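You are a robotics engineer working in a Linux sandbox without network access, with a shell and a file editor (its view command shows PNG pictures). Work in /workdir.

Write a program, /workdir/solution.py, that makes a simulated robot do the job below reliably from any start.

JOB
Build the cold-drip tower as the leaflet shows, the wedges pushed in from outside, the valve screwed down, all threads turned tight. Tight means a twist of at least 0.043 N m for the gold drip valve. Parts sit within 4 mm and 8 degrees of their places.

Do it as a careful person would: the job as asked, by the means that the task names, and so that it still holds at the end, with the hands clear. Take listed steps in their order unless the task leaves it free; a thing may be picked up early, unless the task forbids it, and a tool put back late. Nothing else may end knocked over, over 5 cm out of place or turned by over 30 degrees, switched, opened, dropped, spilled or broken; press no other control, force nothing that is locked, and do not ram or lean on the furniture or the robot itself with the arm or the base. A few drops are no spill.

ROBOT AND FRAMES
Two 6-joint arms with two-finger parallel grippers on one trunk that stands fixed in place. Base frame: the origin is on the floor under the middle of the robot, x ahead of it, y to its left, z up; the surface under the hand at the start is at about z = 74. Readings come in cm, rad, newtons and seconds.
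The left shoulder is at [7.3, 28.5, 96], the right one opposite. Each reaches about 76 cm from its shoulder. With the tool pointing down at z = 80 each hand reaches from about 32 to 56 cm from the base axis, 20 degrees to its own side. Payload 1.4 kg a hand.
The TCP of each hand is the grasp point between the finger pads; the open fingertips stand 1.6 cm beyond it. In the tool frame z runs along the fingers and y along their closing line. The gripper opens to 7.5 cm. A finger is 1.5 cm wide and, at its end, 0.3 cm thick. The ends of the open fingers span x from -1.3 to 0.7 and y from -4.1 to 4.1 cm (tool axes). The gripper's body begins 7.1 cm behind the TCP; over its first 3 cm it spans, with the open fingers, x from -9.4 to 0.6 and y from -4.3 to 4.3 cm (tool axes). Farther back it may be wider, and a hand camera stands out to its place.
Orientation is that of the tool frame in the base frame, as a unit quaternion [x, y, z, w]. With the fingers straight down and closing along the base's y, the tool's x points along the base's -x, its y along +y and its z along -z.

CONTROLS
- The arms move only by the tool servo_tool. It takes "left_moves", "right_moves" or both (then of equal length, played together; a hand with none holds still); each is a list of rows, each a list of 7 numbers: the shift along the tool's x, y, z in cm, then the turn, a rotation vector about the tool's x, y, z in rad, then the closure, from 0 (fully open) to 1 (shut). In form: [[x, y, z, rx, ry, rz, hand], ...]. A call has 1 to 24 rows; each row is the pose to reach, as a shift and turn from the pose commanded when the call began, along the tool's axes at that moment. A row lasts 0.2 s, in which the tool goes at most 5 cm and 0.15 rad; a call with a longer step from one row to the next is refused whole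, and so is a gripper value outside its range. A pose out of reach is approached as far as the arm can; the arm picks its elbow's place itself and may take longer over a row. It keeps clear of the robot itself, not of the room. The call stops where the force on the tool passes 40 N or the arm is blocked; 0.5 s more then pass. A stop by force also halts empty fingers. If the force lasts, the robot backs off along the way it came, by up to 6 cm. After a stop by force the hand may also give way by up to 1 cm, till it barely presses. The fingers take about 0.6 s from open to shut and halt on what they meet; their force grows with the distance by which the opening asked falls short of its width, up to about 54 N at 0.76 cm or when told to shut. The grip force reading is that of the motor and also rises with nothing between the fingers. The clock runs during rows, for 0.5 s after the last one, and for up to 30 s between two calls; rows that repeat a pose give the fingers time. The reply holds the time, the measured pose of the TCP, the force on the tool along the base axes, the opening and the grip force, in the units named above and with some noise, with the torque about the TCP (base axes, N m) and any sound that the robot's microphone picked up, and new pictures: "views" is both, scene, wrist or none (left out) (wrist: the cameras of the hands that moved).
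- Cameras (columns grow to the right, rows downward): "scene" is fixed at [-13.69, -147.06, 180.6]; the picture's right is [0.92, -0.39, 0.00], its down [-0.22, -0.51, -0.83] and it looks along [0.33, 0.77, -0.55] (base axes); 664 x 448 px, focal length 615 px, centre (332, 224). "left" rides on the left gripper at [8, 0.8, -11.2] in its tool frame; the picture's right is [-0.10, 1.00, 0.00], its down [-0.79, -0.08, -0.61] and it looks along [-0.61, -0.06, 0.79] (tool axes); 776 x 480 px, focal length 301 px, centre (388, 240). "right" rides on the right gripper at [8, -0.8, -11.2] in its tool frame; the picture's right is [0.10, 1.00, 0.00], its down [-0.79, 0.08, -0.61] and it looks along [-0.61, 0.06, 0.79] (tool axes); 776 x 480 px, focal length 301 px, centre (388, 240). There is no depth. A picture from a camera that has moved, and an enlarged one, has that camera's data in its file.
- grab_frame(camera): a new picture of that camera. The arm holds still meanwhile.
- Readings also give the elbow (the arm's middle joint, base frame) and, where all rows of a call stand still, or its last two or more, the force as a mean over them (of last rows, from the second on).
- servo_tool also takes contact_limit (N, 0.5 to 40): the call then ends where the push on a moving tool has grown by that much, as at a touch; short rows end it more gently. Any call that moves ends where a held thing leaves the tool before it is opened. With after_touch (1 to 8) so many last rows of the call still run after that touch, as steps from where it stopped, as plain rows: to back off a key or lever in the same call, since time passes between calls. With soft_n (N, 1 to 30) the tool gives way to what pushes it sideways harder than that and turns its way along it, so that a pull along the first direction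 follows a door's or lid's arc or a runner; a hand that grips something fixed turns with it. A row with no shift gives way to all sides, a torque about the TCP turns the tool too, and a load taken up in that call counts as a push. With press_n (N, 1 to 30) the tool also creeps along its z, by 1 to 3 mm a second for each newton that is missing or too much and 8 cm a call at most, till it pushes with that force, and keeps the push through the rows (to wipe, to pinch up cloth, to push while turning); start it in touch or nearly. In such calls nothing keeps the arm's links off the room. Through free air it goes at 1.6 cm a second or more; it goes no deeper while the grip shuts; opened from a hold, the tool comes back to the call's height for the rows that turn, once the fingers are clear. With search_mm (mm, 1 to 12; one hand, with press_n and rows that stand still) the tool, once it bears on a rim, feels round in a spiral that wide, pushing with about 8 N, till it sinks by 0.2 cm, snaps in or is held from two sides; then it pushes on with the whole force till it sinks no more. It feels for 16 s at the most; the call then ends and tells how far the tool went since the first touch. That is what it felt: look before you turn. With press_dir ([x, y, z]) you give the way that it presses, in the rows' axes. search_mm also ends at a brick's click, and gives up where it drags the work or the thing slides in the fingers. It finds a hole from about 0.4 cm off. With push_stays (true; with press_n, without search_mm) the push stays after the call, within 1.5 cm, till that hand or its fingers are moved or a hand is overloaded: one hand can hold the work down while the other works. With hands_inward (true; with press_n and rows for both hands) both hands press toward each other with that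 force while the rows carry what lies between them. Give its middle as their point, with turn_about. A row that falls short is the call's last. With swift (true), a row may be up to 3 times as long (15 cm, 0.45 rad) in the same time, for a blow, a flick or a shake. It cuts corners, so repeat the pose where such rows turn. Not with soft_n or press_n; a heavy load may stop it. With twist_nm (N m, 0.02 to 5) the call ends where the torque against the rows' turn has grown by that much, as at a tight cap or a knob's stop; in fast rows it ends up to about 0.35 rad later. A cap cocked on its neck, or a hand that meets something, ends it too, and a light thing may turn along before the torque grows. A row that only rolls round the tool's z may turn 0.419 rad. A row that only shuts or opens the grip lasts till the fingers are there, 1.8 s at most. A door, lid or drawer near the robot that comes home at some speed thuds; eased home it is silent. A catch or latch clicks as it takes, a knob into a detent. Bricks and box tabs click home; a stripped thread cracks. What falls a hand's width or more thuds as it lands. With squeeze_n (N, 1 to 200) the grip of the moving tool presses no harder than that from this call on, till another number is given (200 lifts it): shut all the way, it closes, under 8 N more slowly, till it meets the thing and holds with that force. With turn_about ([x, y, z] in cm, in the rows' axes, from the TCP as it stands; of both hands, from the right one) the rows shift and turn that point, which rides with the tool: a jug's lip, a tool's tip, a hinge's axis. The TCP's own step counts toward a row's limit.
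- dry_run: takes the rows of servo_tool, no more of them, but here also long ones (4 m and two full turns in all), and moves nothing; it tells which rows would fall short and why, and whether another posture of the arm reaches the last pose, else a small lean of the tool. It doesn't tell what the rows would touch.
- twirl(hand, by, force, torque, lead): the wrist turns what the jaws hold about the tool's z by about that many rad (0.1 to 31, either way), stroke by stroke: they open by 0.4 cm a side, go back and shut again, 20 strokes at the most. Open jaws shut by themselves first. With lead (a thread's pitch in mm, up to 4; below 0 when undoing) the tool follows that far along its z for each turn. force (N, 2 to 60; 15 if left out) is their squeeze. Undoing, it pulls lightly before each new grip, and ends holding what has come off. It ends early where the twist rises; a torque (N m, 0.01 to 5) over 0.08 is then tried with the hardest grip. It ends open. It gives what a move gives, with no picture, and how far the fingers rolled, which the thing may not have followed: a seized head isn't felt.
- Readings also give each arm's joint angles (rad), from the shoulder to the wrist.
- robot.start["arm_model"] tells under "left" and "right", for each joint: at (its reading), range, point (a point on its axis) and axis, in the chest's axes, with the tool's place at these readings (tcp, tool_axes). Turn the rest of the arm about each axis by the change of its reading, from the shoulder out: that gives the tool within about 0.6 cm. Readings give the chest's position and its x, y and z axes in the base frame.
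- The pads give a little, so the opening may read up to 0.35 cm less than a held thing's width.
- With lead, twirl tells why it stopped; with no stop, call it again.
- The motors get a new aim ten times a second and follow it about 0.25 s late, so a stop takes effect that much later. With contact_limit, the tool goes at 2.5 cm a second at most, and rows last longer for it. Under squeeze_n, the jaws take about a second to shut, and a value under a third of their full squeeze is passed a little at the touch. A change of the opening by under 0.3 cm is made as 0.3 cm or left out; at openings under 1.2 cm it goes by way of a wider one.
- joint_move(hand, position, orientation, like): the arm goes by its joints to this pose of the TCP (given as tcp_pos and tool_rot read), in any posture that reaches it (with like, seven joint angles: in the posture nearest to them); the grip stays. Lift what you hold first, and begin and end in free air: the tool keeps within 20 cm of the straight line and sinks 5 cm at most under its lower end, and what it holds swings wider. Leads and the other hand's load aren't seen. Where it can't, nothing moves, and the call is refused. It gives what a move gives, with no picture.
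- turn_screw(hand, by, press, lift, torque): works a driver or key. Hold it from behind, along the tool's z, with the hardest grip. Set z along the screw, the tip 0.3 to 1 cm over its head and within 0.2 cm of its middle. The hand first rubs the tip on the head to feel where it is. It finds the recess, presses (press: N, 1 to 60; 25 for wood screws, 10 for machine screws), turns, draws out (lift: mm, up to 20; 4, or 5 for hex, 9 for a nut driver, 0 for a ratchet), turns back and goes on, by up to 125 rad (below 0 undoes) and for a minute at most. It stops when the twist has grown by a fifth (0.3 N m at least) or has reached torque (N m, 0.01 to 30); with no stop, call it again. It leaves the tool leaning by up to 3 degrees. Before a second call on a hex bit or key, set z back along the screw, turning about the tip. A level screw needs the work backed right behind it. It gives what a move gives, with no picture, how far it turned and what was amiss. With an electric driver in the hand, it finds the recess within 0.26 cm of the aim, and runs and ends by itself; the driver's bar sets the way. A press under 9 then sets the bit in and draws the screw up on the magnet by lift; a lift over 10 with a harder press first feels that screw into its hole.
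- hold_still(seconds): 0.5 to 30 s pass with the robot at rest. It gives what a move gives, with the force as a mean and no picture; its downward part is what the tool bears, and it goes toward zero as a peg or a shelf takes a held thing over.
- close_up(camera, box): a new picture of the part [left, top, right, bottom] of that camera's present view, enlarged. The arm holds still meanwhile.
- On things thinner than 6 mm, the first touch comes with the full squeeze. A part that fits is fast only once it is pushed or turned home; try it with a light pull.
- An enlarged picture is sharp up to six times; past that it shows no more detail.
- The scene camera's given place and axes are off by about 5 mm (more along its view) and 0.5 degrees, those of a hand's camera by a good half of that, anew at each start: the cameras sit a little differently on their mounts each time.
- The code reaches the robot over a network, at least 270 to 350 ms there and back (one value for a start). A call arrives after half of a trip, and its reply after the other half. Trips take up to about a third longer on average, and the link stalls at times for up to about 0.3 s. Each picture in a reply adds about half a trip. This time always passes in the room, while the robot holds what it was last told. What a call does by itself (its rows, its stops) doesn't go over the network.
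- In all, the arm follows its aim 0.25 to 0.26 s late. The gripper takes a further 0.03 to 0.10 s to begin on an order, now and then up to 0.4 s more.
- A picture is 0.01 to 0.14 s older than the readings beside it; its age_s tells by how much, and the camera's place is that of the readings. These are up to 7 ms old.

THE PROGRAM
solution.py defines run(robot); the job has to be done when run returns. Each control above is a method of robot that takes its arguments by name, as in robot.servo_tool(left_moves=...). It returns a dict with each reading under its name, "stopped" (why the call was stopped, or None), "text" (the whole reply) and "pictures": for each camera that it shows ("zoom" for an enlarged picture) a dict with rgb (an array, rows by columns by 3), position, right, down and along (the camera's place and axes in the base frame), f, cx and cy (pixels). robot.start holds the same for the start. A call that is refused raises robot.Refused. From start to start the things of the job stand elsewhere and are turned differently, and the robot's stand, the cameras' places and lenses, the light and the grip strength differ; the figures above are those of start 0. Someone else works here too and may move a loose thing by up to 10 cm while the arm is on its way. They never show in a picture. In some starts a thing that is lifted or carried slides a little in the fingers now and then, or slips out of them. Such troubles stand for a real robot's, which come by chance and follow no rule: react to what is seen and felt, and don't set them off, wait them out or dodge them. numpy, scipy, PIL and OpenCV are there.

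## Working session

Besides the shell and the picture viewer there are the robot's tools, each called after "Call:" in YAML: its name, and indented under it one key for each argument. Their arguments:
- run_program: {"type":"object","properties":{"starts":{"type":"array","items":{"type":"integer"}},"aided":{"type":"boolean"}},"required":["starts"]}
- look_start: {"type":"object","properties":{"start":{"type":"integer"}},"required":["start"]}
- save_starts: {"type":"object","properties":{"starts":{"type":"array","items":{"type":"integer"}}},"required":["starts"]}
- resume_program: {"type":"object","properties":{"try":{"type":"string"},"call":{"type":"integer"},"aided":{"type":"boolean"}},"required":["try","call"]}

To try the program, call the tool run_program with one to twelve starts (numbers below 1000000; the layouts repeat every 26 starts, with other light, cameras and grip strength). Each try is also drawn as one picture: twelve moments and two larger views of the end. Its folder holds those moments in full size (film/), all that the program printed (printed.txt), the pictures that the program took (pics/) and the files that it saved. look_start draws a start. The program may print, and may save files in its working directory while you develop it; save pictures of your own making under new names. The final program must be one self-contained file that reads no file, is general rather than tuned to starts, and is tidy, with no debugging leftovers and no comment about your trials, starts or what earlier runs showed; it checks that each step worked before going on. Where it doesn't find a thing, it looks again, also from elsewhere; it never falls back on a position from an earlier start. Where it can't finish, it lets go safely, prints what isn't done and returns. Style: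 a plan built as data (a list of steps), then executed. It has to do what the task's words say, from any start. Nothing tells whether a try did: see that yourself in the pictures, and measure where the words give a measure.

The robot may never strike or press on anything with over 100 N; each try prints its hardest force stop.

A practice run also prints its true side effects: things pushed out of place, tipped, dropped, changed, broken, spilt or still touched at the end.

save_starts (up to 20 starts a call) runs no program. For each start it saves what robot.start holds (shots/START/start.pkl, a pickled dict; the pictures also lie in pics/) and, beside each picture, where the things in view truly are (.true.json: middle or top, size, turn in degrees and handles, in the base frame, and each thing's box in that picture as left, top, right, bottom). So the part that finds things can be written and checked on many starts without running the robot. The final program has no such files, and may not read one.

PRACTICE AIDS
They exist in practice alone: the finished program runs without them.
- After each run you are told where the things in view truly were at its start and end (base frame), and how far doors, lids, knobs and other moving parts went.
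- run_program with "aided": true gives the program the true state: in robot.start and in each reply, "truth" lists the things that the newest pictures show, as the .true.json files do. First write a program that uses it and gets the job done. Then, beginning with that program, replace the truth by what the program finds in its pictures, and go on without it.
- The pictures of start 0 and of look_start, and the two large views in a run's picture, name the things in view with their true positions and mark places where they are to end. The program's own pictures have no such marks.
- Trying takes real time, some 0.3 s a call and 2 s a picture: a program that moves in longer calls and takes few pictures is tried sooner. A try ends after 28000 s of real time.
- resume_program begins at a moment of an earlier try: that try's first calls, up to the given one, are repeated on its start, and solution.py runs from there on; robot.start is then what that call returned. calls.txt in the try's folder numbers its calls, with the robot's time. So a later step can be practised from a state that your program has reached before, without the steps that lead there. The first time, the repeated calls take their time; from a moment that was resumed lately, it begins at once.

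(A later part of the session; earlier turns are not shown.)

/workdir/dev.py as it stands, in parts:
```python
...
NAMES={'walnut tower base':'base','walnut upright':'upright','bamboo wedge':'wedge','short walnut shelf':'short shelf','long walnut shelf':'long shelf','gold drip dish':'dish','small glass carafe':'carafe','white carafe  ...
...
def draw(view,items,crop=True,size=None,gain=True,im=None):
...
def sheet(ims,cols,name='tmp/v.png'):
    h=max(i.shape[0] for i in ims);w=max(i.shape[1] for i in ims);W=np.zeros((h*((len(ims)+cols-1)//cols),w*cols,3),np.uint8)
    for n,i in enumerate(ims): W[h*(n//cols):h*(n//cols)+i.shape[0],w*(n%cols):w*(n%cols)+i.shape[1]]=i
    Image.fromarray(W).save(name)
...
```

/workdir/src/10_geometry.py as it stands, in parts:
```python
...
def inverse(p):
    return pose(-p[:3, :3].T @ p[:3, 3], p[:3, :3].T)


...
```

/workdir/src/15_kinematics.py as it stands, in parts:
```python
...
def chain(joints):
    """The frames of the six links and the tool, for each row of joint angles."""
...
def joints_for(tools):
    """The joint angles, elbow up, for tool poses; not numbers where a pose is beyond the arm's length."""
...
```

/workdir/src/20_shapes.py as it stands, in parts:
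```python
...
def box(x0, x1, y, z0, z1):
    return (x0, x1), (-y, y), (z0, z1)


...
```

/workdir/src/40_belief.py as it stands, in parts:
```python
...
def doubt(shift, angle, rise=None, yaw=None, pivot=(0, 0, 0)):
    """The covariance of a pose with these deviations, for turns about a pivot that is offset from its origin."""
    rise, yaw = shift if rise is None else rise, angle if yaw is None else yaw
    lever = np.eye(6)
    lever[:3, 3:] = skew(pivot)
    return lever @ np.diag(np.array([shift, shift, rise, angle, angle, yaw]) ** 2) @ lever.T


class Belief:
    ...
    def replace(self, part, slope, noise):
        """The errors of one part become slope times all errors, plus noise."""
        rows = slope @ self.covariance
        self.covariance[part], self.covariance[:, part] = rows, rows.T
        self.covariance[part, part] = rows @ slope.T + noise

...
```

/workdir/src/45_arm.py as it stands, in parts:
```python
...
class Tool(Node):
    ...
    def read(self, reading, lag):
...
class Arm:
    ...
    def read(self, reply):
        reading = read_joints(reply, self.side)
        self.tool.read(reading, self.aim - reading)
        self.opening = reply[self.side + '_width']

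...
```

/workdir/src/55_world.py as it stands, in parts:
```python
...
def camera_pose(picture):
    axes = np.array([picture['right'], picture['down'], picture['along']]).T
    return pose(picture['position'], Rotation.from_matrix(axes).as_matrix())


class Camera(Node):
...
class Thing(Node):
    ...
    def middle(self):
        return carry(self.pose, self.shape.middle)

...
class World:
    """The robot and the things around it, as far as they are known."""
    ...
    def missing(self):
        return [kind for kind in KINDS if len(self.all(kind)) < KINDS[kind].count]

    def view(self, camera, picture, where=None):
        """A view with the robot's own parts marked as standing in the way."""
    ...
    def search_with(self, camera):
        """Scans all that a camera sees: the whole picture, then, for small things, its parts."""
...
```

```bash
cd /workdir && cat src/45* src/50*
```

```text
# ---------------------------------------------------------------- an arm

FULL_OPENING = 7.5
FINGER_BACK = np.array([(0.65, 0.276, 1.6), (0.65, 0.759, -1.125), (0.65, 2.3, -4.8), (0.65, 2.3, -7.0)])
FINGER_PAD = np.array([(0.65, 0, 1.6), (-0.42, 0, 1.6), (-1.44, 0, 0.58), (-4.54, 0, -4.35)])


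def both_fingers(points, opening):
    """Points of the finger on the tool's +y side, given from its pad, and their twins on the other."""
    points = np.array(points, float)
    points[..., 1] += opening / 2
    twins = points.copy()
    twins[..., 1] *= -1
    return np.concatenate([points, twins])


def balls(radius, xs, ys, zs):
    return [(x, y, z, radius) for x in xs for y in ys for z in zs]


def finger_balls():
    result = []
    for z in (1.38, 0.7, 0.0, -0.8, -1.7, -2.7, -3.9, -5.9):
        radius = max(np.interp(-z, -FINGER_BACK[:, 2], FINGER_BACK[:, 1]) / 2, 0.22)
        far = np.interp(-z, (-1.6, -0.6, 3.8, 5.1), (-0.45, -1.5, -5.5, -9.9))
        result += balls(radius, np.linspace(far + radius, 0.65 - radius, 2 + int(-far / (1 + radius))), [radius], [z])
    return np.array(result)


FINGER_BALLS = finger_balls()
PALM_BALLS = np.array(balls(1.2, np.linspace(-8.5, -0.5, 5), np.linspace(-3.6, 3.6, 5), [-7.4])
                      + balls(3.1, [-4.4], [0], np.linspace(-10.5, -18.5, 5)) + balls(1.5, [-8.3], [0], [-9.5])
                      + balls(3.9, [-11.2], [0], [-17.0]) + balls(0.7, np.linspace(-1, 6.5, 8), [0], [-12.3])
                      + balls(2.0, [8.4], [0], [-12.0]))
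LINK_BALLS = {1: np.array(balls(4.2, [0], [0], np.linspace(0, 26.4, 6))),
              2: np.array(balls(3.8, np.linspace(4, 24.5, 6), [0], [6.0])),
              3: np.array(balls(3.6, [0], [0], [-3.7]))}


class Tool(Node):
    """The tool's frame.  The true joint angles differ from the read ones by an offset, by sag under the
    hand's weight, by play on the side the motor pulls to, and by a slack that changes as they move."""
    MEANS = np.array([[0] * 6, [0, 0, 0, 1e-3, 0, 0], [2.7e-3, 1e-3, 1e-3, 1e-3, 2.5e-3, 2.5e-3], [0] * 6], float)
    DEVIATIONS = np.array([[0.02, 0.03, 0.03, 0.06, 0.04, 0.06], [1e-6, 3e-4, 3e-4, 8e-4, 1e-3, 1e-3],
                           [1e-3] * 6, [1.5e-3, 1.5e-3, 1.5e-3, 2.5e-3, 2.5e-3, 2.5e-3]])

    def __init__(self, belief, shoulder, reading):
        super().__init__(belief, shoulder, None, np.diag(self.DEVIATIONS.ravel() ** 2))
        self.errors, self.reading = self.MEANS.copy(), reading
        self.read(reading, np.zeros(6))

    @staticmethod
    def levers(joints):
        """The lever of the hand's weight about each joint, for rows of joint angles."""
        frames = chain(joints)
        arms = (frames[:, 6] @ (-3.5, 0, -9.0, 1))[:, None, :3] - frames[:, :6, :3, 3]
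        return -cross(frames[:, range(6), :3, AXES].swapaxes(0, 1), arms)[..., 2]

    def read(self, reading, lag):
        kept = np.exp(-np.abs(reading - self.reading) / 0.03 - 0.003)
        slack = slice(self.part.stop - 6, self.part.stop)
        slope = np.zeros((6, len(self.belief.covariance)))
        slope[:, slack] = np.diag(kept)
        self.belief.replace(slack, slope, np.diag((1 - kept ** 2) * self.DEVIATIONS[3] ** 2))
        self.errors[3] *= kept
        self.reading, self.side = reading, np.tanh(lag / 0.004)
        self.causes = np.array([np.ones(6), self.levers(reading)[0], -self.side, np.ones(6)])
        self.correct(np.zeros(24))

    def correct(self, step):
        self.errors += step.reshape(4, 6)
        self.joints = self.reading + (self.errors * self.causes).sum(0)
        self.frames = chain(self.joints)[0]
        self.local = self.frames[6]

    def own_slope(self, point):
        return np.tile(jacobian(self.outer @ self.frames, point), 4) * self.causes.ravel()

    def readings_for(self, joints):
        """What the motors will read at these true joint angles, play aside."""
        return joints - self.errors[0] - self.errors[1] * self.levers(joints)


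class Arm:
    """One arm with its hand and camera.  It is steered by joint angles, with friction made up for."""
    ROW_TIME, MOST_ROWS = 0.2, 24
    SCATTER = 0.002

    def __init__(self, world, side, start):
        self.world, self.side = world, side
        self.outward = 1 if side == 'left' else -1
        belief, reading = world.belief, read_joints(start, side)
        shoulder = Node(belief, None, pose((6, 30 * self.outward, 96)), np.diag(np.array([1.5, 0.6, 0.5, 0.01, 0.02, 0.005]) ** 2))
        self.nominal_shoulder = shoulder.pose
        self.tool = Tool(belief, shoulder, reading)
        mount = inverse(shoulder.pose @ chain(reading)[0, 6]) @ camera_pose(start['pictures'][side])
        self.camera = Camera(side, start['pictures'][side], belief, self.tool, mount, doubt(0.35, 0.004))
        self.aim, self.opening, self.closure = reading, start[side + '_width'], 0.0
        self.friction = np.outer((-1, 1), (0.007, 0.016, 0.016, 0.014, 0.012, 0.012))
        self.held = None

    @property
    def pose(self):
        return self.tool.pose

    @property
    def joints(self):
        return self.tool.joints

    def read(self, reply):
        reading = read_joints(reply, self.side)
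        self.tool.read(reading, self.aim - reading)
        self.opening = reply[self.side + '_width']

    def solve(self, tools):
        """True joint angles for tool poses in the room."""
        return joints_for(inverse(self.tool.outer) @ tools)

    def margin(self, joints):
        """How far rows of joint angles stay from the joints' limits and from a stretched elbow."""
        readings = self.tool.readings_for(np.nan_to_num(joints).reshape(-1, 6)).reshape(joints.shape)
        margin = np.minimum(np.minimum(readings - LOWEST, HIGHEST - readings).min(-1), (joints[..., 2] + 1.1) / 2)
        return np.nan_to_num(margin, nan=-1.0)

    def balls(self, joints, opening=None, load=None):
        """Centres, for each row of joint angles, and radii of balls that cover the load, the hand and the links."""
        frames = self.tool.outer @ chain(joints)
        hand = np.vstack([both_fingers(FINGER_BALLS, self.opening if opening is None else opening), PALM_BALLS])
        if load is not None:
            hand = np.vstack([np.pad(load, ((0, 0), (0, 1))), hand])
        groups = {6: hand, **LINK_BALLS}
        centres = [group[:, :3] @ frames[:, i, :3, :3].swapaxes(1, 2) + frames[:, i, None, :3, 3] for i, group in groups.items()]
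        return np.hstack(centres), np.concatenate([group[:, 3] for group in groups.values()])

    def resync(self):
        """Makes the commanded pose the read one."""
        self.aim = self.tool.reading
        here = self.nominal_shoulder @ chain(self.aim)[0, 6]
        try:
            self.world.call('joint_move', hand=self.side, position=here[:3, 3].tolist(),
                            orientation=Rotation.from_matrix(here[:3, :3]).as_quat().tolist())
        except self.world.robot.Refused:
            pass

    def send(self, aims, **options):
        """Commands rows of motor angles."""
        aims = np.vstack([self.aim, np.clip(aims, LOWEST + 0.004, HIGHEST - 0.004)])
        counts = np.ceil(row_lengths(aims, 4.8, 0.145) + 1e-9).astype(int)
        aims = np.vstack([np.linspace(a, b, n + 1)[1:] for a, b, n in zip(aims, aims[1:], counts)])
        for batch in np.array_split(aims, int(np.ceil(len(aims) / self.MOST_ROWS))):
            moves = inverse(chain(self.aim)[0, 6]) @ chain(batch)[:, 6]
            rows = [[*move[:3, 3].tolist(), *turn_of(move[:3, :3]).tolist(), self.closure] for move in moves]
            self.aim = batch[-1]
            reply = self.world.call('servo_tool', **{self.side + '_moves': rows}, **options)
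            if reply['stopped'] or np.abs(self.aim - self.tool.reading).max() > 0.2:
                self.resync()
                raise Trouble(f"the {self.side} arm was stopped: {reply['stopped'] or 'it was held back'}")

    def follow(self, path, free=True):
        """Moves through rows of true joint angles; in free air it learns the joints' friction from the move."""
        tool, before = self.tool, self.tool.reading
        readings = tool.readings_for(np.vstack([tool.joints, path]))
        readings = readings[1:] - readings[0] + before
        aims, turning_point, way = [], before, np.zeros(6)
        for reading, ahead in zip([before, *readings], [readings[min(3, len(path) - 1)], *readings]):
            moved = ahead - turning_point
            going = (np.abs(moved) > 0.001) | (moved * way > 0)
            way, turning_point = np.where(going, np.sign(moved), way), np.where(going, reading, turning_point)
            pulled = reading + tool.errors[2] * (way - tool.side) + np.where(way > 0, self.friction[1], self.friction[0])
            aims.append(np.where(way == 0, before + np.clip(self.aim - before, *0.7 * self.friction), pulled))
        self.send(aims + aims[-1:] * 2)
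        if free:
            lag, pulling = self.aim - tool.reading, np.array([way < 0, way > 0])
            stuck = (tool.reading - before) * way < 0.003 + tool.errors[2] * (1 - way * tool.side)
            learnt = self.friction + 0.5 * (lag + stuck * way * 0.002 - self.friction)
            self.friction = np.where(pulling, np.clip(learnt, [[-0.06], [0.001]], [[-0.001], [0.05]]), self.friction)

    def swing_to(self, joints, pace=1.0):
        """Moves along a straight line in joint space, easing in and out."""
        length = row_lengths(np.linspace(self.joints, joints, 9), 3.6 * pace, 0.11 * pace).max() * 8
        for goal in np.linspace(self.joints, joints, int(length / 17) + 2)[1:]:
            self.follow(self.joints + eased(length / (int(length / 17) + 1)) * (goal - self.joints), free=False)

    def line(self, start, goal, shares):
        """Joint angles at these shares of the straight way between two tool poses."""
        step = difference(goal, start)
        return self.solve(np.array([nudged(start, step * share) for share in np.ravel(shares)]))

    def glide(self, goal, speed=4.0, free=True):
        """Moves the tool along a straight line."""
        step = difference(goal, self.pose)
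        path = self.line(self.pose, goal, eased(max(np.linalg.norm(step[:3]), 25 * np.linalg.norm(step[3:])) / speed / self.ROW_TIME))
        if self.margin(path).min() < -0.12:
            raise Trouble(f'the {self.side} arm cannot reach there')
        self.follow(path, free)

    def trim(self, error, point, tolerance, free=True):
        """Makes a small nudge about a point with those joints whose scatter harms it least."""
        slope = jacobian(self.tool.outer @ self.tool.frames, point) / tolerance[:, None]
        room = self.tool.reading - np.array([LOWEST, HIGHEST]) + (self.friction - [[0.004], [-0.004]])
        slopes = slope * SUBSETS[:, None]
        steps = np.linalg.solve(slopes.swapaxes(1, 2) @ slopes + 50 * np.eye(6), slopes.swapaxes(1, 2) @ (error / tolerance)[:, None])[..., 0]
        steps = np.clip(np.sign(steps) * np.maximum(np.abs(steps), 0.0025) * SUBSETS, np.minimum(-room[0], 0), np.maximum(-room[1], 0))
        costs = ((steps @ slope.T - error / tolerance) ** 2).sum(1) + (slopes ** 2).sum((1, 2)) * self.SCATTER ** 2
        step = steps[costs.argmin()]
        count = 1 + int(np.abs(step).max() / 0.015)
        self.follow(self.joints + np.arange(1, count + 1)[:, None] / count * step, free)

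    def grip(self, opening, squeeze=None):
        """Sets the fingers' opening; with a squeeze, they shut until they hold with that force."""
        self.closure = 1.0 if squeeze else float(np.clip(1 - opening / FULL_OPENING, 0, 1))
        here = self.tool.reading + np.clip(self.aim - self.tool.reading, *0.7 * self.friction)
        self.send([here] * (7 if squeeze else 4), **({'squeeze_n': squeeze} if squeeze else {}))


SUBSETS = np.array(list(itertools.product((0, 1), repeat=6)))[1:]


def row_lengths(joints, shift, angle):
    """The steps between rows of joint angles, as multiples of an allowed shift or turn of the tool."""
    tools = chain(joints)[:, 6]
    shifts = np.linalg.norm(np.diff(tools[:, :3, 3], axis=0), axis=1)
    cosines = ((tools[1:, :3, :3] * tools[:-1, :3, :3]).sum((1, 2)) - 1) / 2
    return np.maximum(shifts / shift, np.arccos(np.clip(cosines, -1, 1)) / angle)


def eased(rows):
    """Shares of a way that takes about that many rows at full speed, as a column."""
    count = int(np.ceil(rows)) + 2
    speeds = np.minimum(np.minimum(np.arange(1, count + 1), np.arange(count, 0, -1)), 3)
    return (np.cumsum(speeds) / speeds.sum())[:, None]


# ---------------------------------------------------------------- keeping clear

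TRUNK = Shape([((-25, 15.5), (-43, 43), (70, 87.5)), ((-25, 7), (-7, 7), (70, 170))], lines=box_lines(-25, 15.5, 43, 70, 170))
SHOULDER_ROOM = 8.5


class Space:
    """The room as one arm meets it, with a given opening and load; things maps each obstacle to its pose."""

    def __init__(self, arm, things, opening=None, load=None, other=None):
        self.arm, self.opening, self.load = arm, opening, load
        self.solids = [(thing.shape, inverse(where)) for thing, where in things.items()]
        self.other = other.balls(other.joints, load=load_of(other)) if other else None

    def clearance(self, joints, enough=3.0):
        """The least distance to anything for each row of joint angles, told up to enough."""
        centres, radii = self.arm.balls(joints, self.opening, self.load)
        gaps = np.minimum(centres[..., 2] - TABLE - radii, enough)
        hand = slice(len(radii) - sum(map(len, LINK_BALLS.values())))
        own = np.linalg.norm(centres[:, hand, :2] - self.arm.tool.outer[:2, 3], axis=2) - SHOULDER_ROOM - radii[hand]
        gaps[:, hand] = np.minimum(gaps[:, hand], own)
        low, high = centres.min((0, 1)), centres.max((0, 1))
        for shape, back in self.solids + [(TRUNK, np.eye(4))]:
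            middle = back[:3, :3].T @ (shape.middle - back[:3, 3])
            if np.linalg.norm(middle - np.clip(middle, low, high)) > shape.radius + enough + 4:
                continue
            local = centres @ back[:3, :3].T + back[:3, 3]
            near = np.maximum(shape.low - local, local - shape.high).max(2) < enough + radii
            gaps[near] = np.minimum(gaps[near], shape.distance(local[near]) - np.broadcast_to(radii, near.shape)[near])
        if self.other:
            for centre, radius in zip(*coarse(self.other[0][0], self.other[1])):
                gaps = np.minimum(gaps, np.linalg.norm(centres - centre, axis=2) - radii - radius - 1.5)
        return gaps.min(1)

    def passable(self, a, b, need):
        """Whether the straight way between two postures keeps clear; need tells the clearance due along it."""
        path = np.linspace(a, b, 3 + int(np.abs(b - a) @ (45, 45, 45, 30, 22, 16) / 2.0))
        return all((self.clearance(part) >= need(part)).all() for part in (path[::4], path))

    def route(self, goal):
        """Postures to pass on a clear way to the goal."""
        start = self.arm.joints
        ends = np.array([start, goal])
        at_ends = self.clearance(ends) - 0.15

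        def need(path):
            away = np.linalg.norm((path[:, None] - ends) * (45, 45, 45, 30, 22, 16), axis=2)
            return np.minimum((at_ends + 0.08 * np.maximum(away - 3, 0)).min(1), 2.2)

        if self.passable(start, goal, need):
            return [goal]
        random = np.random.default_rng(0)
        trees = [[(start, None)], [(goal, None)]]
        for attempt in range(500):
            grown, other = trees[attempt % 2], trees[1 - attempt % 2]
            share, wildness = random.uniform() ** 2, 0.1 + attempt / 300
            via = grown[0][0] + share * (other[0][0] - grown[0][0]) + wildness * random.normal(size=6) * (1, 1, 1, 1, 0.5, 1)
            via += random.uniform() * np.array([0, -0.7, 0.5, 0, 0, 0])
            if self.arm.margin(via[None])[0] < 0.02 or self.clearance(via)[0] < need(via[None])[0]:
                continue
            links = [min(tree, key=lambda node: np.abs(node[0] - via).sum()) for tree in (grown, other)]
            if not self.passable(links[0][0], via, need):
                continue
            grown.append((via, links[0]))
            if self.passable(via, links[1][0], need):
                way = branch(grown[-1])[::-1] + branch(links[1])
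                return self.shortened(way[::-1] if attempt % 2 else way, need)
        raise Trouble(f'there is no clear way for the {self.arm.side} arm')

    def shortened(self, way, need):
        result = [0]
        while result[-1] < len(way) - 1:
            result.append(next(i for i in range(len(way) - 1, result[-1], -1)
                               if i == result[-1] + 1 or self.passable(way[result[-1]], way[i], need)))
        return [way[i] for i in result[1:]]


def branch(node):
    return [node[0]] + (branch(node[1]) if node[1] else [])


def coarse(centres, radii):
    """Fewer, larger balls that cover the given ones."""
    result, left = [], np.ones(len(radii), bool)
    while left.any():
        i = np.flatnonzero(left)[radii[left].argmax()]
        reach = np.linalg.norm(centres - centres[i], axis=1) + radii
        covered = left & (reach <= max(radii[i], 3.0) + 0.5)
        result.append((centres[i], reach[covered].max()))
        left &= ~covered
    return map(np.array, zip(*result))


def load_of(arm):
    """Points of what an arm holds, in its tool's frame."""
    return carry(arm.held.local, arm.held.shape.hull) if arm.held else None
```

```bash
cd /workdir && cat src/55* src/60* exp/e9.py; cat tmp/s1.py tmp/l2.py
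```

```text
# ---------------------------------------------------------------- watching the table

def camera_pose(picture):
    axes = np.array([picture['right'], picture['down'], picture['along']]).T
    return pose(picture['position'], Rotation.from_matrix(axes).as_matrix())


class Camera(Node):
    def __init__(self, name, picture, belief, parent, local, covariance):
        super().__init__(belief, parent, local, covariance)
        self.name = name
        self.lens = {'rgb': np.zeros_like(picture['rgb']), **{key: picture[key] for key in ('f', 'cx', 'cy')}}


class Thing(Node):
    def __init__(self, belief, kind, where, covariance):
        super().__init__(belief, None, where, covariance)
        self.kind, self.shape = kind, SHAPES[kind]

    @property
    def middle(self):
        return carry(self.pose, self.shape.middle)

    @property
    def corners(self):
        return carry(self.pose, self.shape.corners)


class World:
    """The robot and the things around it, as far as they are known."""

    def __init__(self, robot):
        self.robot, self.belief, self.things = robot, Belief(), []
        self.arms = self.left, self.right = [Arm(self, side, robot.start) for side in ('left', 'right')]
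        picture = robot.start['pictures']['scene']
        self.scene = Camera('scene', picture, self.belief, None, camera_pose(picture), doubt(0.7, 0.008))

    def call(self, control, **arguments):
        reply = getattr(self.robot, control)(**arguments)
        for arm in self.arms if 'left_joint angles' in reply else ():
            arm.read(reply)
        return reply

    def other(self, arm):
        return self.left if arm is self.right else self.right

    def all(self, kind):
        return [thing for thing in self.things if thing.kind == kind]

    def missing(self):
        return [kind for kind in KINDS if len(self.all(kind)) < KINDS[kind].count]

    def view(self, camera, picture, where=None):
        """A view with the robot's own parts marked as standing in the way."""
        view = View(picture, camera.pose if where is None else where)
        view.source = camera
        for arm in self.arms:
            if arm.camera is camera:
                tool = view.camera @ inverse(camera.local)
                pieces = [[*FINGER_BACK[:2], *FINGER_PAD[:3], (-2.6, 0, -1.125)],
                          [*FINGER_BACK[1:], (0.65, 0, -7), (-9.9, 0, -5.1), (-9.9, 2.3, -7), (-2.6, 0, -1.125)]]
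                for half in [half for piece in pieces for half in np.split(both_fingers(piece, arm.opening), 2)]:
                    view.cover(carry(tool, half), view.mask)
                view.cover(carry(tool, list(itertools.product((-9.6, 0.9), (-5.2, 5.2), (-5.9, -14)))), view.mask)
                view.mask = cv2.dilate(view.mask, np.ones((5 + 2 * int(view.focal / 300),) * 2, np.uint8))
            else:
                centres, radii = arm.balls(arm.joints)
                view.balls = np.vstack([view.balls, np.column_stack([centres[0], radii + 0.1])])
        return view

    def picture(self, camera, points=None, most=4.0):
        """A new view, enlarged on these points."""
        whole = View(camera.lens, camera.pose)
        pixels = np.clip(whole.project(points)[0] if points is not None else [(0, 0), whole.size], 0, whole.size)
        share = np.clip(((pixels.max(0) - pixels.min(0) + 16) / whole.size).max(), 1 / most, 1)
        if share > 0.85:
            return self.view(camera, self.call('grab_frame', camera=camera.name)['pictures'][camera.name])
        corner = np.clip((pixels.max(0) + pixels.min(0) - share * whole.size) / 2, 0, (1 - share) * whole.size)
        box_ = [*map(int, corner), *map(int, corner + share * whole.size)]
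        return self.view(camera, self.call('close_up', camera=camera.name, box=box_)['pictures']['zoom'])

    def fit(self, view, shape, where, covariance, ignored=None):
        """Fits a shape whose pose, as the view's camera sees it, has this covariance."""
        view.camera = view.source.pose
        view.solids = [(thing.shape, thing.pose) for thing in self.things if thing is not ignored]
        ray = unit(carry(where, shape.middle) - view.camera[:3, 3])
        slopes = np.array([np.hstack([np.eye(3), -skew(offset)]) for offset in shape.corners @ where[:3, :3].T])
        slopes = (np.eye(3) - np.outer(ray, ray)) @ slopes
        reach = 2.2 * np.sqrt(np.trace(slopes @ covariance @ slopes.swapaxes(1, 2), axis1=1, axis2=2).mean())
        prior = np.linalg.inv(covariance + 1e-8 * np.eye(6))
        if reach < 0.7:
            return fit_pose(view, shape, where, prior, reach / 2), prior
        span = 0 if shape.round and lean_of(where) < 0.5 else min(int(np.sqrt(covariance[5, 5]) * shape.radius * 4), 6)
        return search(view, shape, where, prior, min(reach, 8.0), np.arange(-span, span + 1) * 0.45 / shape.radius), prior

    def observe(self, view, thing, leeway=1.0):
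        """Corrects the belief by a thing's edges.  Tells whether it was seen, or None if it is out of sight."""
        where = thing.pose
        slope = thing.slope(where[:3, 3]) - view.source.slope(where[:3, 3])
        expected = slope @ self.belief.covariance @ slope.T
        moved = leeway ** 2 * doubt(0.12, 0.012, pivot=thing.middle - where[:3, 3])
        fit, prior = self.fit(view, thing.shape, where, expected + moved, thing)
        thing.support = fit.support
        if fit.count < 25:
            return None
        if fit.support < (0.4 if thing.shape.clear else 0.5):
            return False
        pull = (fit.information + prior) @ difference(fit.pose, where)
        tight = expected @ np.linalg.inv(np.eye(6) + fit.information @ expected)
        if pull @ (np.linalg.inv(fit.information + prior) - tight) @ pull > 20:
            thing.loosen(moved)
        self.belief.update(slope, fit.information, pull)
        return True

    def landmarks(self, view, most=8, besides=()):
        """Corrects the belief by the solid things that show best in a view."""
        def shown(thing):
            pixels, depth = view.project(carry(thing.pose, thing.shape.points[::8]))
            return view.shows(pixels).sum() / depth.mean() * (3 if thing.kind == 'base' else 1)

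        plain = [thing for thing in self.things if not thing.shape.clear and thing.kind != 'leaflet' and thing not in besides]
        return sum(bool(self.observe(view, thing)) for thing in sorted(filter(shown, plain), key=shown, reverse=True)[:most])

    def look(self, camera, things, around=None, leeway=1.0):
        """Takes a close picture of things, or of points around which they matter; tells which were seen."""
        view = self.picture(camera, np.vstack([thing.corners for thing in things]) if around is None else around)
        return [self.observe(view, thing, leeway) for thing in things]

    def find_fingers(self, arm):
        """Calibrates a hand camera's mount by the outline of the fingers."""
        lines = [pair for line in (FINGER_BACK[:3], FINGER_PAD) for pair in zip(line, line[1:])] + [(FINGER_BACK[0], FINGER_PAD[0])]
        shape = Shape([box(-1, 1, 1, -1, 1)], lines=both_fingers(lines, arm.opening), clear=True)
        view = self.picture(arm.camera, carry(arm.pose, list(itertools.product((0.65,), (-6, 6), (2.5, -4)))))
        view.mask[:], view.balls, where = 0, view.balls[:0], arm.pose
        prior = np.linalg.inv(arm.tool.doubt_from(arm.camera, where[:3, 3]))
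        fit = search(view, shape, where, prior, 1.2)
        if fit.support > 0.6:
            slope = arm.tool.slope(where[:3, 3]) - arm.camera.slope(where[:3, 3])
            self.belief.update(slope, fit.information, (fit.information + prior) @ difference(fit.pose, where))
        return fit.support > 0.6

    def explained(self, view):
        """A mask of what the robot and the known things cover in a view."""
        taken = view.mask.copy()
        for thing in self.things:
            for piece in [thing.shape.hull] if thing.shape.round else [list(itertools.product(*b)) for b in thing.shape.boxes]:
                view.cover(carry(thing.pose, piece), taken)
        pixels, depths = view.project(view.balls[:, :3])
        for pixel, depth, radius in zip(pixels, depths, view.balls[:, 3]):
            if depth > 2 * radius:
                cv2.circle(taken, np.clip(pixel, -2e4, 2e4).astype(int).tolist(), int(radius * view.focal / depth), 1, -1)
        return cv2.dilate(taken, np.ones((3, 3), np.uint8))

    def try_kind(self, view, kind, where, shift):
        covariance = view.source.slope(where[:3, 3]) @ self.belief.covariance @ view.source.slope(where[:3, 3]).T
        covariance = np.diag(np.diag(covariance) * (0, 0, 1, 1, 1, 0)) + resting_doubt(kind, where, shift, shift / SHAPES[kind].radius)
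        return self.fit(view, SHAPES[kind], where, covariance)[0]

    def scan(self, view, kinds):
        """Looks for missing things in a view and confirms each by a close picture."""
        for kind in [kind for kind in kinds if kind in self.missing()]:
            shape = SHAPES[kind]
            view.camera, view.solids = view.source.pose, []
            guesses = [self.try_kind(view, kind, where, 0.2) for where in sightings(view, kind, self.explained(view))]
            for guess in sorted(guesses, key=lambda fit: -fit.support):
                if guess.support > 0.42 and guess.count >= 20 and kind in self.missing() and self.vacant(kind, guess.pose):
                    close = self.picture(view.source, carry(guess.pose, shape.middle + 1.2 * (shape.corners - shape.middle)), 6.0)
                    self.confirm(close, kind, guess.pose)

    def vacant(self, kind, where):
        """Whether no known thing fills the place."""
        inner = carry(where, SHAPES[kind].hull)
        return all((thing.shape.distance(carry(inverse(thing.pose), inner)) < -0.3).mean() < 0.15 and
                   np.linalg.norm(thing.middle - carry(where, SHAPES[kind].middle)) > (0.5 if 'rest' in (kind, thing.kind) else 2.5)
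                   for thing in self.things)

    def confirm(self, view, kind, where):
        """Takes a sighting in, as the kind of thing that fits the view best."""
        middle = carry(where, SHAPES[kind].middle)
        fits = {kind: self.try_kind(view, kind, where, 0.25)}
        for rival in [rival for group in LOOK_ALIKE if kind in group for rival in group if rival != kind]:
            spot = view.on_level(view.project(middle)[0], carry(resting(rival, 0, 0, 0), SHAPES[rival].middle)[2])
            fits[rival] = self.try_kind(view, rival, resting(rival, *spot[:2], yaw_of(where)), 0.6)
        kind = max(fits, key=lambda name: fits[name].support)
        fit = fits[kind]
        if fit.support < (0.5 if SHAPES[kind].clear else 0.6) or fit.count < 50 or kind not in self.missing():
            return
        usual = resting(kind, *carry(fit.pose, SHAPES[kind].middle)[:2], yaw_of(fit.pose))
        thing = Thing(self.belief, kind, usual, resting_doubt(kind, usual, 4.0))
        slope = thing.slope(usual[:3, 3]) - view.source.slope(usual[:3, 3])
        self.belief.update(slope, fit.information, fit.information @ difference(fit.pose, usual))
        self.things.append(thing)

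    def search_with(self, camera):
        """Scans all that a camera sees: the whole picture, then, for small things, its parts."""
        whole = self.picture(camera)
        self.landmarks(whole)
        self.scan(whole, KINDS)
        for corner in itertools.product((0, 0.32, 0.64), repeat=2):
            small = [kind for kind in self.missing() if SHAPES[kind].radius < 7]
            pixels = (corner + np.mgrid[0:0.36:6j, 0:0.36:6j].reshape(2, -1).T) * (whole.size - 1)
            spots = whole.on_level(pixels, TABLE)[:, :2]
            useful = ((spots > TABLE_LOW) & (spots < TABLE_HIGH)).all(1) & whole.shows(pixels, 0)
            if small and useful.mean() > 0.2:
                box_ = [int(value) for value in (*pixels[0], *pixels[-1])]
                self.scan(self.view(camera, self.call('close_up', camera=camera.name, box=box_)['pictures']['zoom']), small)


# ---------------------------------------------------------------- moving about

def space_for(arm, without=(), opening=None):
    """The room as it is now, for an arm with what it holds."""
    world = arm.world
    things = {thing: thing.pose for thing in world.things if thing is not arm.held and thing not in without}
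    return Space(arm, things, opening, load_of(arm), world.other(arm))


def travel(arm, joints, pace=1.0):
    for via in space_for(arm).route(joints):
        if np.abs(via - arm.joints).max() > 0.03:
            arm.swing_to(via, pace)


def park(arm):
    travel(arm, np.array([arm.outward * 1.1, -0.3, 0.45, -0.45, 0, 0]))


LOOKOUTS = ((33, 15, 101, -20, 20), (28, 35, 99, 5, 8), (39, 33, 103, 0, 30), (28, 47, 101, 50, 22))


def lookout(arm, x, y, z, heading, tilt):
    """A high posture from which the hand's camera sees a part of the arm's side of the table."""
    return arm.solve(pose((x, y * arm.outward, z), tool_axes(heading * arm.outward * DEG, tilt * DEG)))


def run(robot):
    import pickle
    w=World(robot);out=[]
    def mosaic(cam,n,rows):
        W,H=cam.lens['rgb'].shape[1::-1];r=w.call('grab_frame',camera=cam.name);tiles=[]
        enc=lambda p:{**p,'rgb':cv2.imencode('.png',p['rgb'])[1]}
        whole=View(r['pictures'][cam.name],cam.pose)
        for j in rows:
            for i in range(n):
                b=[W*i//n,H*j//n,W*(i+1)//n,H*(j+1)//n]
                s=whole.on_level(np.mgrid[b[0]:b[2]:5j,b[1]:b[3]:5j].reshape(2,-1).T,TABLE+3)[:,:2]
                if not ((s>TABLE_LOW)&(s<TABLE_HIGH)).all(1).any(): continue
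                z=w.call('close_up',camera=cam.name,box=b);tiles.append((b,enc(z['pictures']['zoom'])))
        out.append(dict(cam=cam.name,r={k:v for k,v in r.items() if k!='pictures'},aim=[a.aim.copy() for a in w.arms],whole=enc(r['pictures'][cam.name]),tiles=tiles))
        return z
    for a in w.arms: a.resync()
    for a in w.arms: park(a)
    z=mosaic(w.scene,4,range(4));print(z.keys())
    for a in w.arms:
        for L in LOOKOUTS:
            q=lookout(a,*L);travel(a,q);print(a.side,np.round((q-a.joints)*1000));mosaic(a.camera,3,range(2))
        park(a)
    pickle.dump((robot.start,out),open('log.pkl','wb'))
exec(open('/workdir/dev.py').read());exec(open('tmp/l2.py').read().split("if __name__")[0].split('\n',1)[1])
class Fake:
    def __init__(s,d): s.start=d
for s in map(int,sys.argv[1:]):
    d=pickle.load(open(f'shots/{s}/start.pkl','rb'));w=World(Fake(d));v=w.view(w.scene,d['pictures']['scene']);t0=time.time();L=[(NAMES[t['name']],np.array(t['centre'])) for t in layout(s)];o=[]
    for kind in KINDS:
        v.solids=[];G=[w.try_kind(v,kind,T,.2) for T in sightings(v,kind,w.explained(v))];G.sort(key=lambda f:-f.support);txt=kind[:7]
        for i,g in enumerate(G):
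            m=carry(g.pose,SHAPES[kind].middle);ok=any(k==kind and np.linalg.norm(c-m)<2.5 for k,c in L);txt+=' %d%s'%(g.support*100,'*' if ok else '')
            if (ok or (kind not in NAMES.values() and g.support>.5 and i==0)) and w.vacant(kind,g.pose): w.things.append(Thing(w.belief,kind,g.pose,doubt(.1,.01)))
        o.append(txt)
    print(s,'%.1fs'%(time.time()-t0),' | '.join(o))
    v.solids=[];ims=globals().setdefault('ims',[]);ims.append(draw(v,[(t.shape,t.pose) for t in w.things],crop=False))
sheet(ims[:4],2)
exec(open('/workdir/dev.py').read())
def layout(s):
    D={}
    for c in ('scene','left','right'):
        for t in json.load(open(f'shots/{s}/pics/000_{c}.true.json'))['things']:
            D[(t['name'],tuple(t['centre']))]=t
    return list(D.values())
if __name__=='__main__':
  for s in range(20):
    L=layout(s)+[t for t in (layout(s+26) if s<10 else []) if False]
    o=[]
    for n in ('base','upright','short shelf','long shelf','wedge','valve'):
        for t in L:
            if NAMES.get(t['name'])==n: o.append('%s(%.0f,%.0f,%.0f%s)'%(n[:2],*t['centre'][:2],t['yaw'],' z%.1f t%.0f'%(t['centre'][2]-74,t['tilt']) if 'shelf' in n else ''))
    print(s,' '.join(o))
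```

View /workdir/start0/pics/000_scene.png

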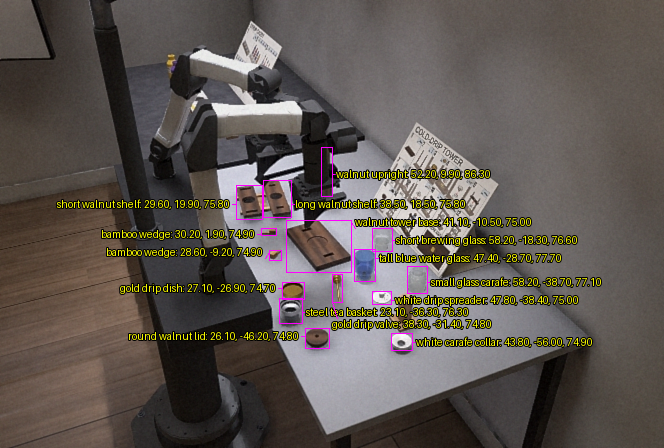

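```bash
cd /workdir && ls tmp exp runs | head -120; ls runs/016_start1; cat runs/016_start1/*.txt | head -30; cat shots/1/pics/000_scene.true.json | head -c 1500
```

```text
exp:
e1.py
e2.py
e3.py
e4.py
e5.py
e6.py
e7.py
e8.py
e9.py
kin0.py

runs:
002_start0
004_start11
005_start11
006_start11
007_start11
008_start10
008_start11
008_start17
008_start19
009_start12
009_start34
009_start7
009_start8
010_start19
011_start12
011_start6
011_start8
012_start0
012_start12
013_start0
014_start0
015_start0
016_start1
016_start11
016_start12
016_start14
016_start19
016_start2
016_start3
016_start6
016_start8
016_start9

tmp:
c1.py
c2.py
c3.py
c4.py
cal12.pkl
cal34.pkl
cal7.pkl
cal8.pkl
deck.py
f1.py
f2.py
g1.py
g2.py
k1.py
l2.py
lay.png
lay.py
m.py
obs_scene.pkl
plot.py
r.png
r3.py
rect.py
rect2.py
s1.py
sc19.png
v.png
z0.png
z1.png
calls.txt
film
film.png
log.pkl
pics
printed.txt
solution.py
1 1.0 s joint_move
2 2.0 s joint_move
3 6.0 s servo_tool
4 10.1 s servo_tool
5 10.4 s grab_frame
6 10.9 s close_up
7 11.3 s close_up
8 11.8 s close_up
9 12.3 s close_up
10 12.8 s close_up
11 13.2 s close_up
12 13.7 s close_up
13 14.2 s close_up
14 14.6 s close_up
15 15.1 s close_up
16 15.6 s close_up
17 16.1 s close_up
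18 16.6 s close_up
19 17.1 s close_up
20 22.1 s servo_tool
21 22.4 s grab_frame
22 22.8 s close_up
23 23.3 s close_up
24 23.8 s close_up
25 24.2 s close_up
26 24.7 s close_up
27 25.3 s close_up
28 28.7 s servo_tool
29 29.0 s grab_frame
30 29.5 s close_up
{"time_s": 0.0, "things": [{"name": "walnut tower base", "centre": [32.1, -15.6, 75.0], "size": [21.0, 11.0, 2.0], "yaw": -179.0, "tilt": 0, "foot_top_z": [74.0, 76.0], "box": [299, 206, 361, 292]}, {"name": "walnut upright", "centre": [59.0, 23.0, 86.3], "size": [1.2, 5.0, 23.8], "yaw": -83.0, "tilt": 0, "foot_top_z": [74.4, 98.2], "box": [216, 74, 239, 127]}, {"name": "bamboo wedge", "centre": [29.9, -27.2, 74.9], "size": [4.4, 1.6, 1.8], "yaw": 36.0, "tilt": 0, "foot_top_z": [74.0, 75.8], "box": [364, 261, 372, 278]}, {"name": "walnut upright", "centre": [60.1, 14.0, 86.3], "size": [1.2, 5.0, 23.8], "yaw": -83.0, "tilt": 0, "foot_top_z": [74.4, 98.2], "box": [251, 81, 269, 133]}, {"name": "bamboo wedge", "centre": [37.7, -42.7, 74.9], "size": [4.4, 1.6, 1.8], "yaw": -123.0, "tilt": 0, "foot_top_z": [74.0, 75.8], "box": [434, 259, 439, 269]}, {"name": "short walnut shelf", "centre": [28.5, 24.4, 75.6], "size": [18.0, 5.8, 1.2], "yaw": -97.0, "tilt": 8, "foot_top_z": [74.0, 77.1], "box": [155, 191, 222, 236]}, {"name": "long walnut shelf", "centre": [29.4, 1.0, 74.6], "size": [21.0, 5.8, 1.2], "yaw": 161.0, "tilt": 0, "foot_top_z": [74.0, 75.2], "box": [236, 203, 302, 275]}, {"name": "gold drip dish", "centre": [37.9, -33.1, 74.7], "size": [5.8, 5.8, 1.5], "yaw": -64.0, "tilt": 0, "foot_top_z": [74.0, 75.5], "box": [388, 238, 403, 260]}, {"name": "small glass carafe", "centre": [23.7, -46.7, 77.1], "size": [5.0, 5.0, 6.2], "yaw": 171.0, "tilt": 0, "foot_top_z": [74.0, 80.2],
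```

```bash
cd /workdir && cat > tmp/fake.py <<'EOF'
exec(open('/workdir/dev.py').read())
def layout(s):
    D={}
    for ss in (s,s+26):
      for c in ('scene','left','right'):
        f=f'/workdir/shots/{ss}/pics/000_{c}.true.json'
        if os.path.exists(f):
          for t in json.load(open(f))['things']: D[(t['name'],tuple(t['centre']))]=t
      break
    return list(D.values())
dec=lambda p:{**p,'rgb':cv2.imdecode(p['rgb'],1)}
class Fake:
    class Refused(Exception):pass
    def __init__(s,n):
        s.start,s.out=pickle.load(open(f'/workdir/runs/016_start{n}/log.pkl','rb'));s.n=0;s.truth=[(NAMES[t['name']],np.array(t['centre']),t) for t in layout(n)]
    def goto(s,w,i):
        o=s.o=s.out[i];s.whole=dec(o['whole']);H,W=s.whole['rgb'].shape[:2];k=s.k=4 if o['cam']=='scene' else 3
        s.big=cv2.resize(s.whole['rgb'],(W*k,H*k),interpolation=cv2.INTER_CUBIC)
        for b,z in o['tiles']:
            z=dec(z);r=s.whole['f']*k/z['f'];M=np.array([[r,0,s.whole['cx']*k-.5-r*(z['cx']-.5)],[0,r,s.whole['cy']*k-.5-r*(z['cy']-.5)]])
            M[:,2]-=np.array(b[:2])*k
            s.big[b[1]*k:b[3]*k,b[0]*k:b[2]*k]=cv2.warpAffine(z['rgb'],M,((b[2]-b[0])*k,(b[3]-b[1])*k),flags=cv2.INTER_CUBIC,borderMode=cv2.BORDER_REPLICATE)
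        for a,aim in zip(w.arms,o['aim']): a.aim=aim.copy();a.read(o['r'])
    def grab_frame(s,camera):
        s.n+=1;return {**s.o['r'],'pictures':{camera:s.whole}}
    def close_up(s,camera,box):
        s.n+=1;H,W=s.whole['rgb'].shape[:2];z=W/(box[2]-box[0]);h=round((box[3]-box[1])*z);k=s.k
        im=cv2.resize(s.big[box[1]*k:box[3]*k,box[0]*k:box[2]*k],(W,h),interpolation=cv2.INTER_AREA if z<k else cv2.INTER_CUBIC)
        return {'pictures':{'zoom':{**s.whole,'rgb':im,'f':s.whole['f']*z,'cx':(s.whole['cx']-box[0])*z,'cy':(s.whole['cy']-box[1])*z}}}
def report(w,R):
    o=[]
    for t in w.things:
        c=[np.linalg.norm(t.middle-m) for k,m,_ in R.truth if k==t.kind]
        o.append('%s%s'%(t.kind[:7],'' if not c else ' %.1f'%min(c) if min(c)<3 else ' WRONG(%.0f,%.0f)'%tuple(t.middle[:2])))
    return ', '.join(o)+'  MISSING '+str(w.missing())
EOF
cat > tmp/s2.py <<'EOF'
exec(open('/workdir/tmp/fake.py').read())
ims=[]
for s in map(int,sys.argv[1:]):
    R=Fake(s);w=World(R);R.goto(w,0);t0=time.time()
    if s==1: print([(b,z['f'],z['cx'],z['cy'],dec(z)['rgb'].shape) for b,z in R.o['tiles'][:2]])
    w.search_with(w.scene);print(s,'%.1fs'%(time.time()-t0),R.n,report(w,R))
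    v=w.view(w.scene,{**R.whole,'rgb':R.big,**{k:R.whole[k]*4 for k in('f','cx','cy')}});ims.append(draw(v,[(t.shape,t.pose) for t in w.things],crop=False,size=1000)[60:600,150:950])
sheet(ims[:4],2)
EOF
python3 tmp/s2.py 1 2 8 11
```

```text
Traceback (most recent call last):
  File "/workdir/tmp/s2.py", line 4, in <module>
    R=Fake(s);w=World(R);R.goto(w,0);t0=time.time()
                         ~~~~~~^^^^^
  File "<string>", line 23, in goto
  File "/workdir/src/45_arm.py", line 113, in read
    reading = read_joints(reply, self.side)
  File "/workdir/src/15_kinematics.py", line 53, in read_joints
    raw = np.array(reply[side + '_joint angles'])[[0, 1, 3, 4, 5, 6]]
                   ~~~~~^^^^^^^^^^^^^^^^^^^^^^^^
KeyError: 'left_joint angles'
```

```bash
cd /workdir && cat runs/016_start1/printed.txt | head -20; python3 - <<'EOF'
import pickle
s,o=pickle.load(open('/workdir/runs/016_start1/log.pkl','rb'))
print(o[0]['r']); print(o[1]['r']); print({k:v for k,v in o[1]['whole'].items() if k!='rgb'}); print({k:v for k,v in o[1]['tiles'][0][1].items() if k!='rgb'})
EOF
```

```text
dict_keys(['stopped', 'text', '4.00 times; it has an f, cx and cy of its own', 'pictures'])
left [-1. -0. -3.  1. -0. -2.]
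left [ 2.  2.  5. -9. -1.  3.]
left [-6. -6.  0. -9.  3.  5.]
left [-2.  2. -2. -2. -2.  4.]
right [ 3. -0. -8.  6. -3. -5.]
right [-2.  4. -2. -4.  2.  0.]
right [ 6. -1. -2. -6. -1. -5.]
right [-4. -5.  0.  0. -2.  3.]
{'stopped': None, 'text': 'taken', 'taken': ''}
{'stopped': None, 'text': 'taken', 'taken': ''}
{'position': array([ 22.68,  19.56, 108.62]), 'right': array([0.423 , 0.9056, 0.0338]), 'down': array([ 0.4718, -0.2519,  0.845 ]), 'along': array([ 0.7737, -0.3414, -0.5337]), 'f': 300.6, 'cx': 388.0, 'cy': 240.0, 'age_s': 0.077}
{'position': array([ 22.68,  19.56, 108.62]), 'right': array([0.423 , 0.9056, 0.0338]), 'down': array([ 0.4718, -0.2519,  0.845 ]), 'along': array([ 0.7737, -0.3414, -0.5337]), 'f': 901.7, 'cx': 1164.0, 'cy': 720.0, 'age_s': 0.082}
```

```bash
cd /workdir && python3 - <<'EOF'
import re
s=open('tmp/fake.py').read()
s=s.replace("""        for a,aim in zip(w.arms,o['aim']): a.aim=aim.copy();a.read(o['r'])""","""        for a,aim in zip(w.arms,o['aim']):
            a.aim=aim.copy()
            if a.side==o['cam']: a.read_picture(s.whole)
            else: a.tool.read(aim-np.array([a.outward*.007,-.014,.014,0,0,0]),np.zeros(6))""")
open('tmp/fake.py','w').write(s)
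s=open('src/45_arm.py').read()
s=s.replace("""        mount = inverse(shoulder.pose @ chain(reading)[0, 6]) @ camera_pose(start['pictures'][side])
        self.camera = Camera(side, start['pictures'][side], belief, self.tool, mount, doubt(0.35, 0.004))
""","""        self.nominal_mount = inverse(shoulder.pose @ chain(reading)[0, 6]) @ camera_pose(start['pictures'][side])
        self.camera = Camera(side, start['pictures'][side], belief, self.tool, self.nominal_mount, doubt(0.35, 0.004))
""")
s=s.replace("""    def solve(self, tools):""","""    def read_picture(self, picture):
        \"\"\"The camera's place in a picture tells the present readings.\"\"\"
        reading = joints_for(inverse(self.nominal_shoulder) @ camera_pose(picture) @ inverse(self.nominal_mount))
        self.tool.read(reading, self.aim - reading)

    def solve(self, tools):""")
open('src/45_arm.py','w').write(s)
EOF
python3 tmp/s2.py 1 2 8 11
```

```text
[([0, 0, 166, 112], 2223.9, 1328.0, 896.0, (448, 664, 3)), ([166, 0, 332, 112], 2223.9, 664.0, 896.0, (448, 664, 3))]
1 15.0s 49 leaflet, base 2.2, long sh 2.1, stand, blue gl 2.1, lid 2.3, dish 2.2, brewing 2.3, spreade 2.3  MISSING ['short shelf', 'upright', 'rack', 'rest', 'basket', 'valve', 'wedge', 'collar', 'carafe']
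2 19.1s 63 leaflet, base 2.5, long sh WRONG(22,-24), upright WRONG(34,23), blue gl 2.4, lid 2.4, dish 2.5, basket 2.4, spreade WRONG(32,-44), brewing 2.4, stand, wedge WRONG(65,-42)  MISSING ['short shelf', 'upright', 'rack', 'rest', 'valve', 'wedge', 'collar', 'carafe']
8 27.2s 60 leaflet, long sh WRONG(36,28), blue gl 2.1, lid 2.2, dish 2.1, spreade 2.2, collar 2.1, brewing 2.0, wedge 2.1, carafe 2.0  MISSING ['base', 'short shelf', 'upright', 'rack', 'rest', 'stand', 'basket', 'valve', 'wedge']
11 29.3s 74 leaflet, upright WRONG(15,34), upright WRONG(25,30), rack, blue gl WRONG(64,-42), lid WRONG(47,-11), spreade 2.9, brewing WRONG(54,-25), stand  MISSING ['base', 'long shelf', 'short shelf', 'rest', 'dish', 'basket', 'valve', 'wedge', 'collar', 'carafe']
```

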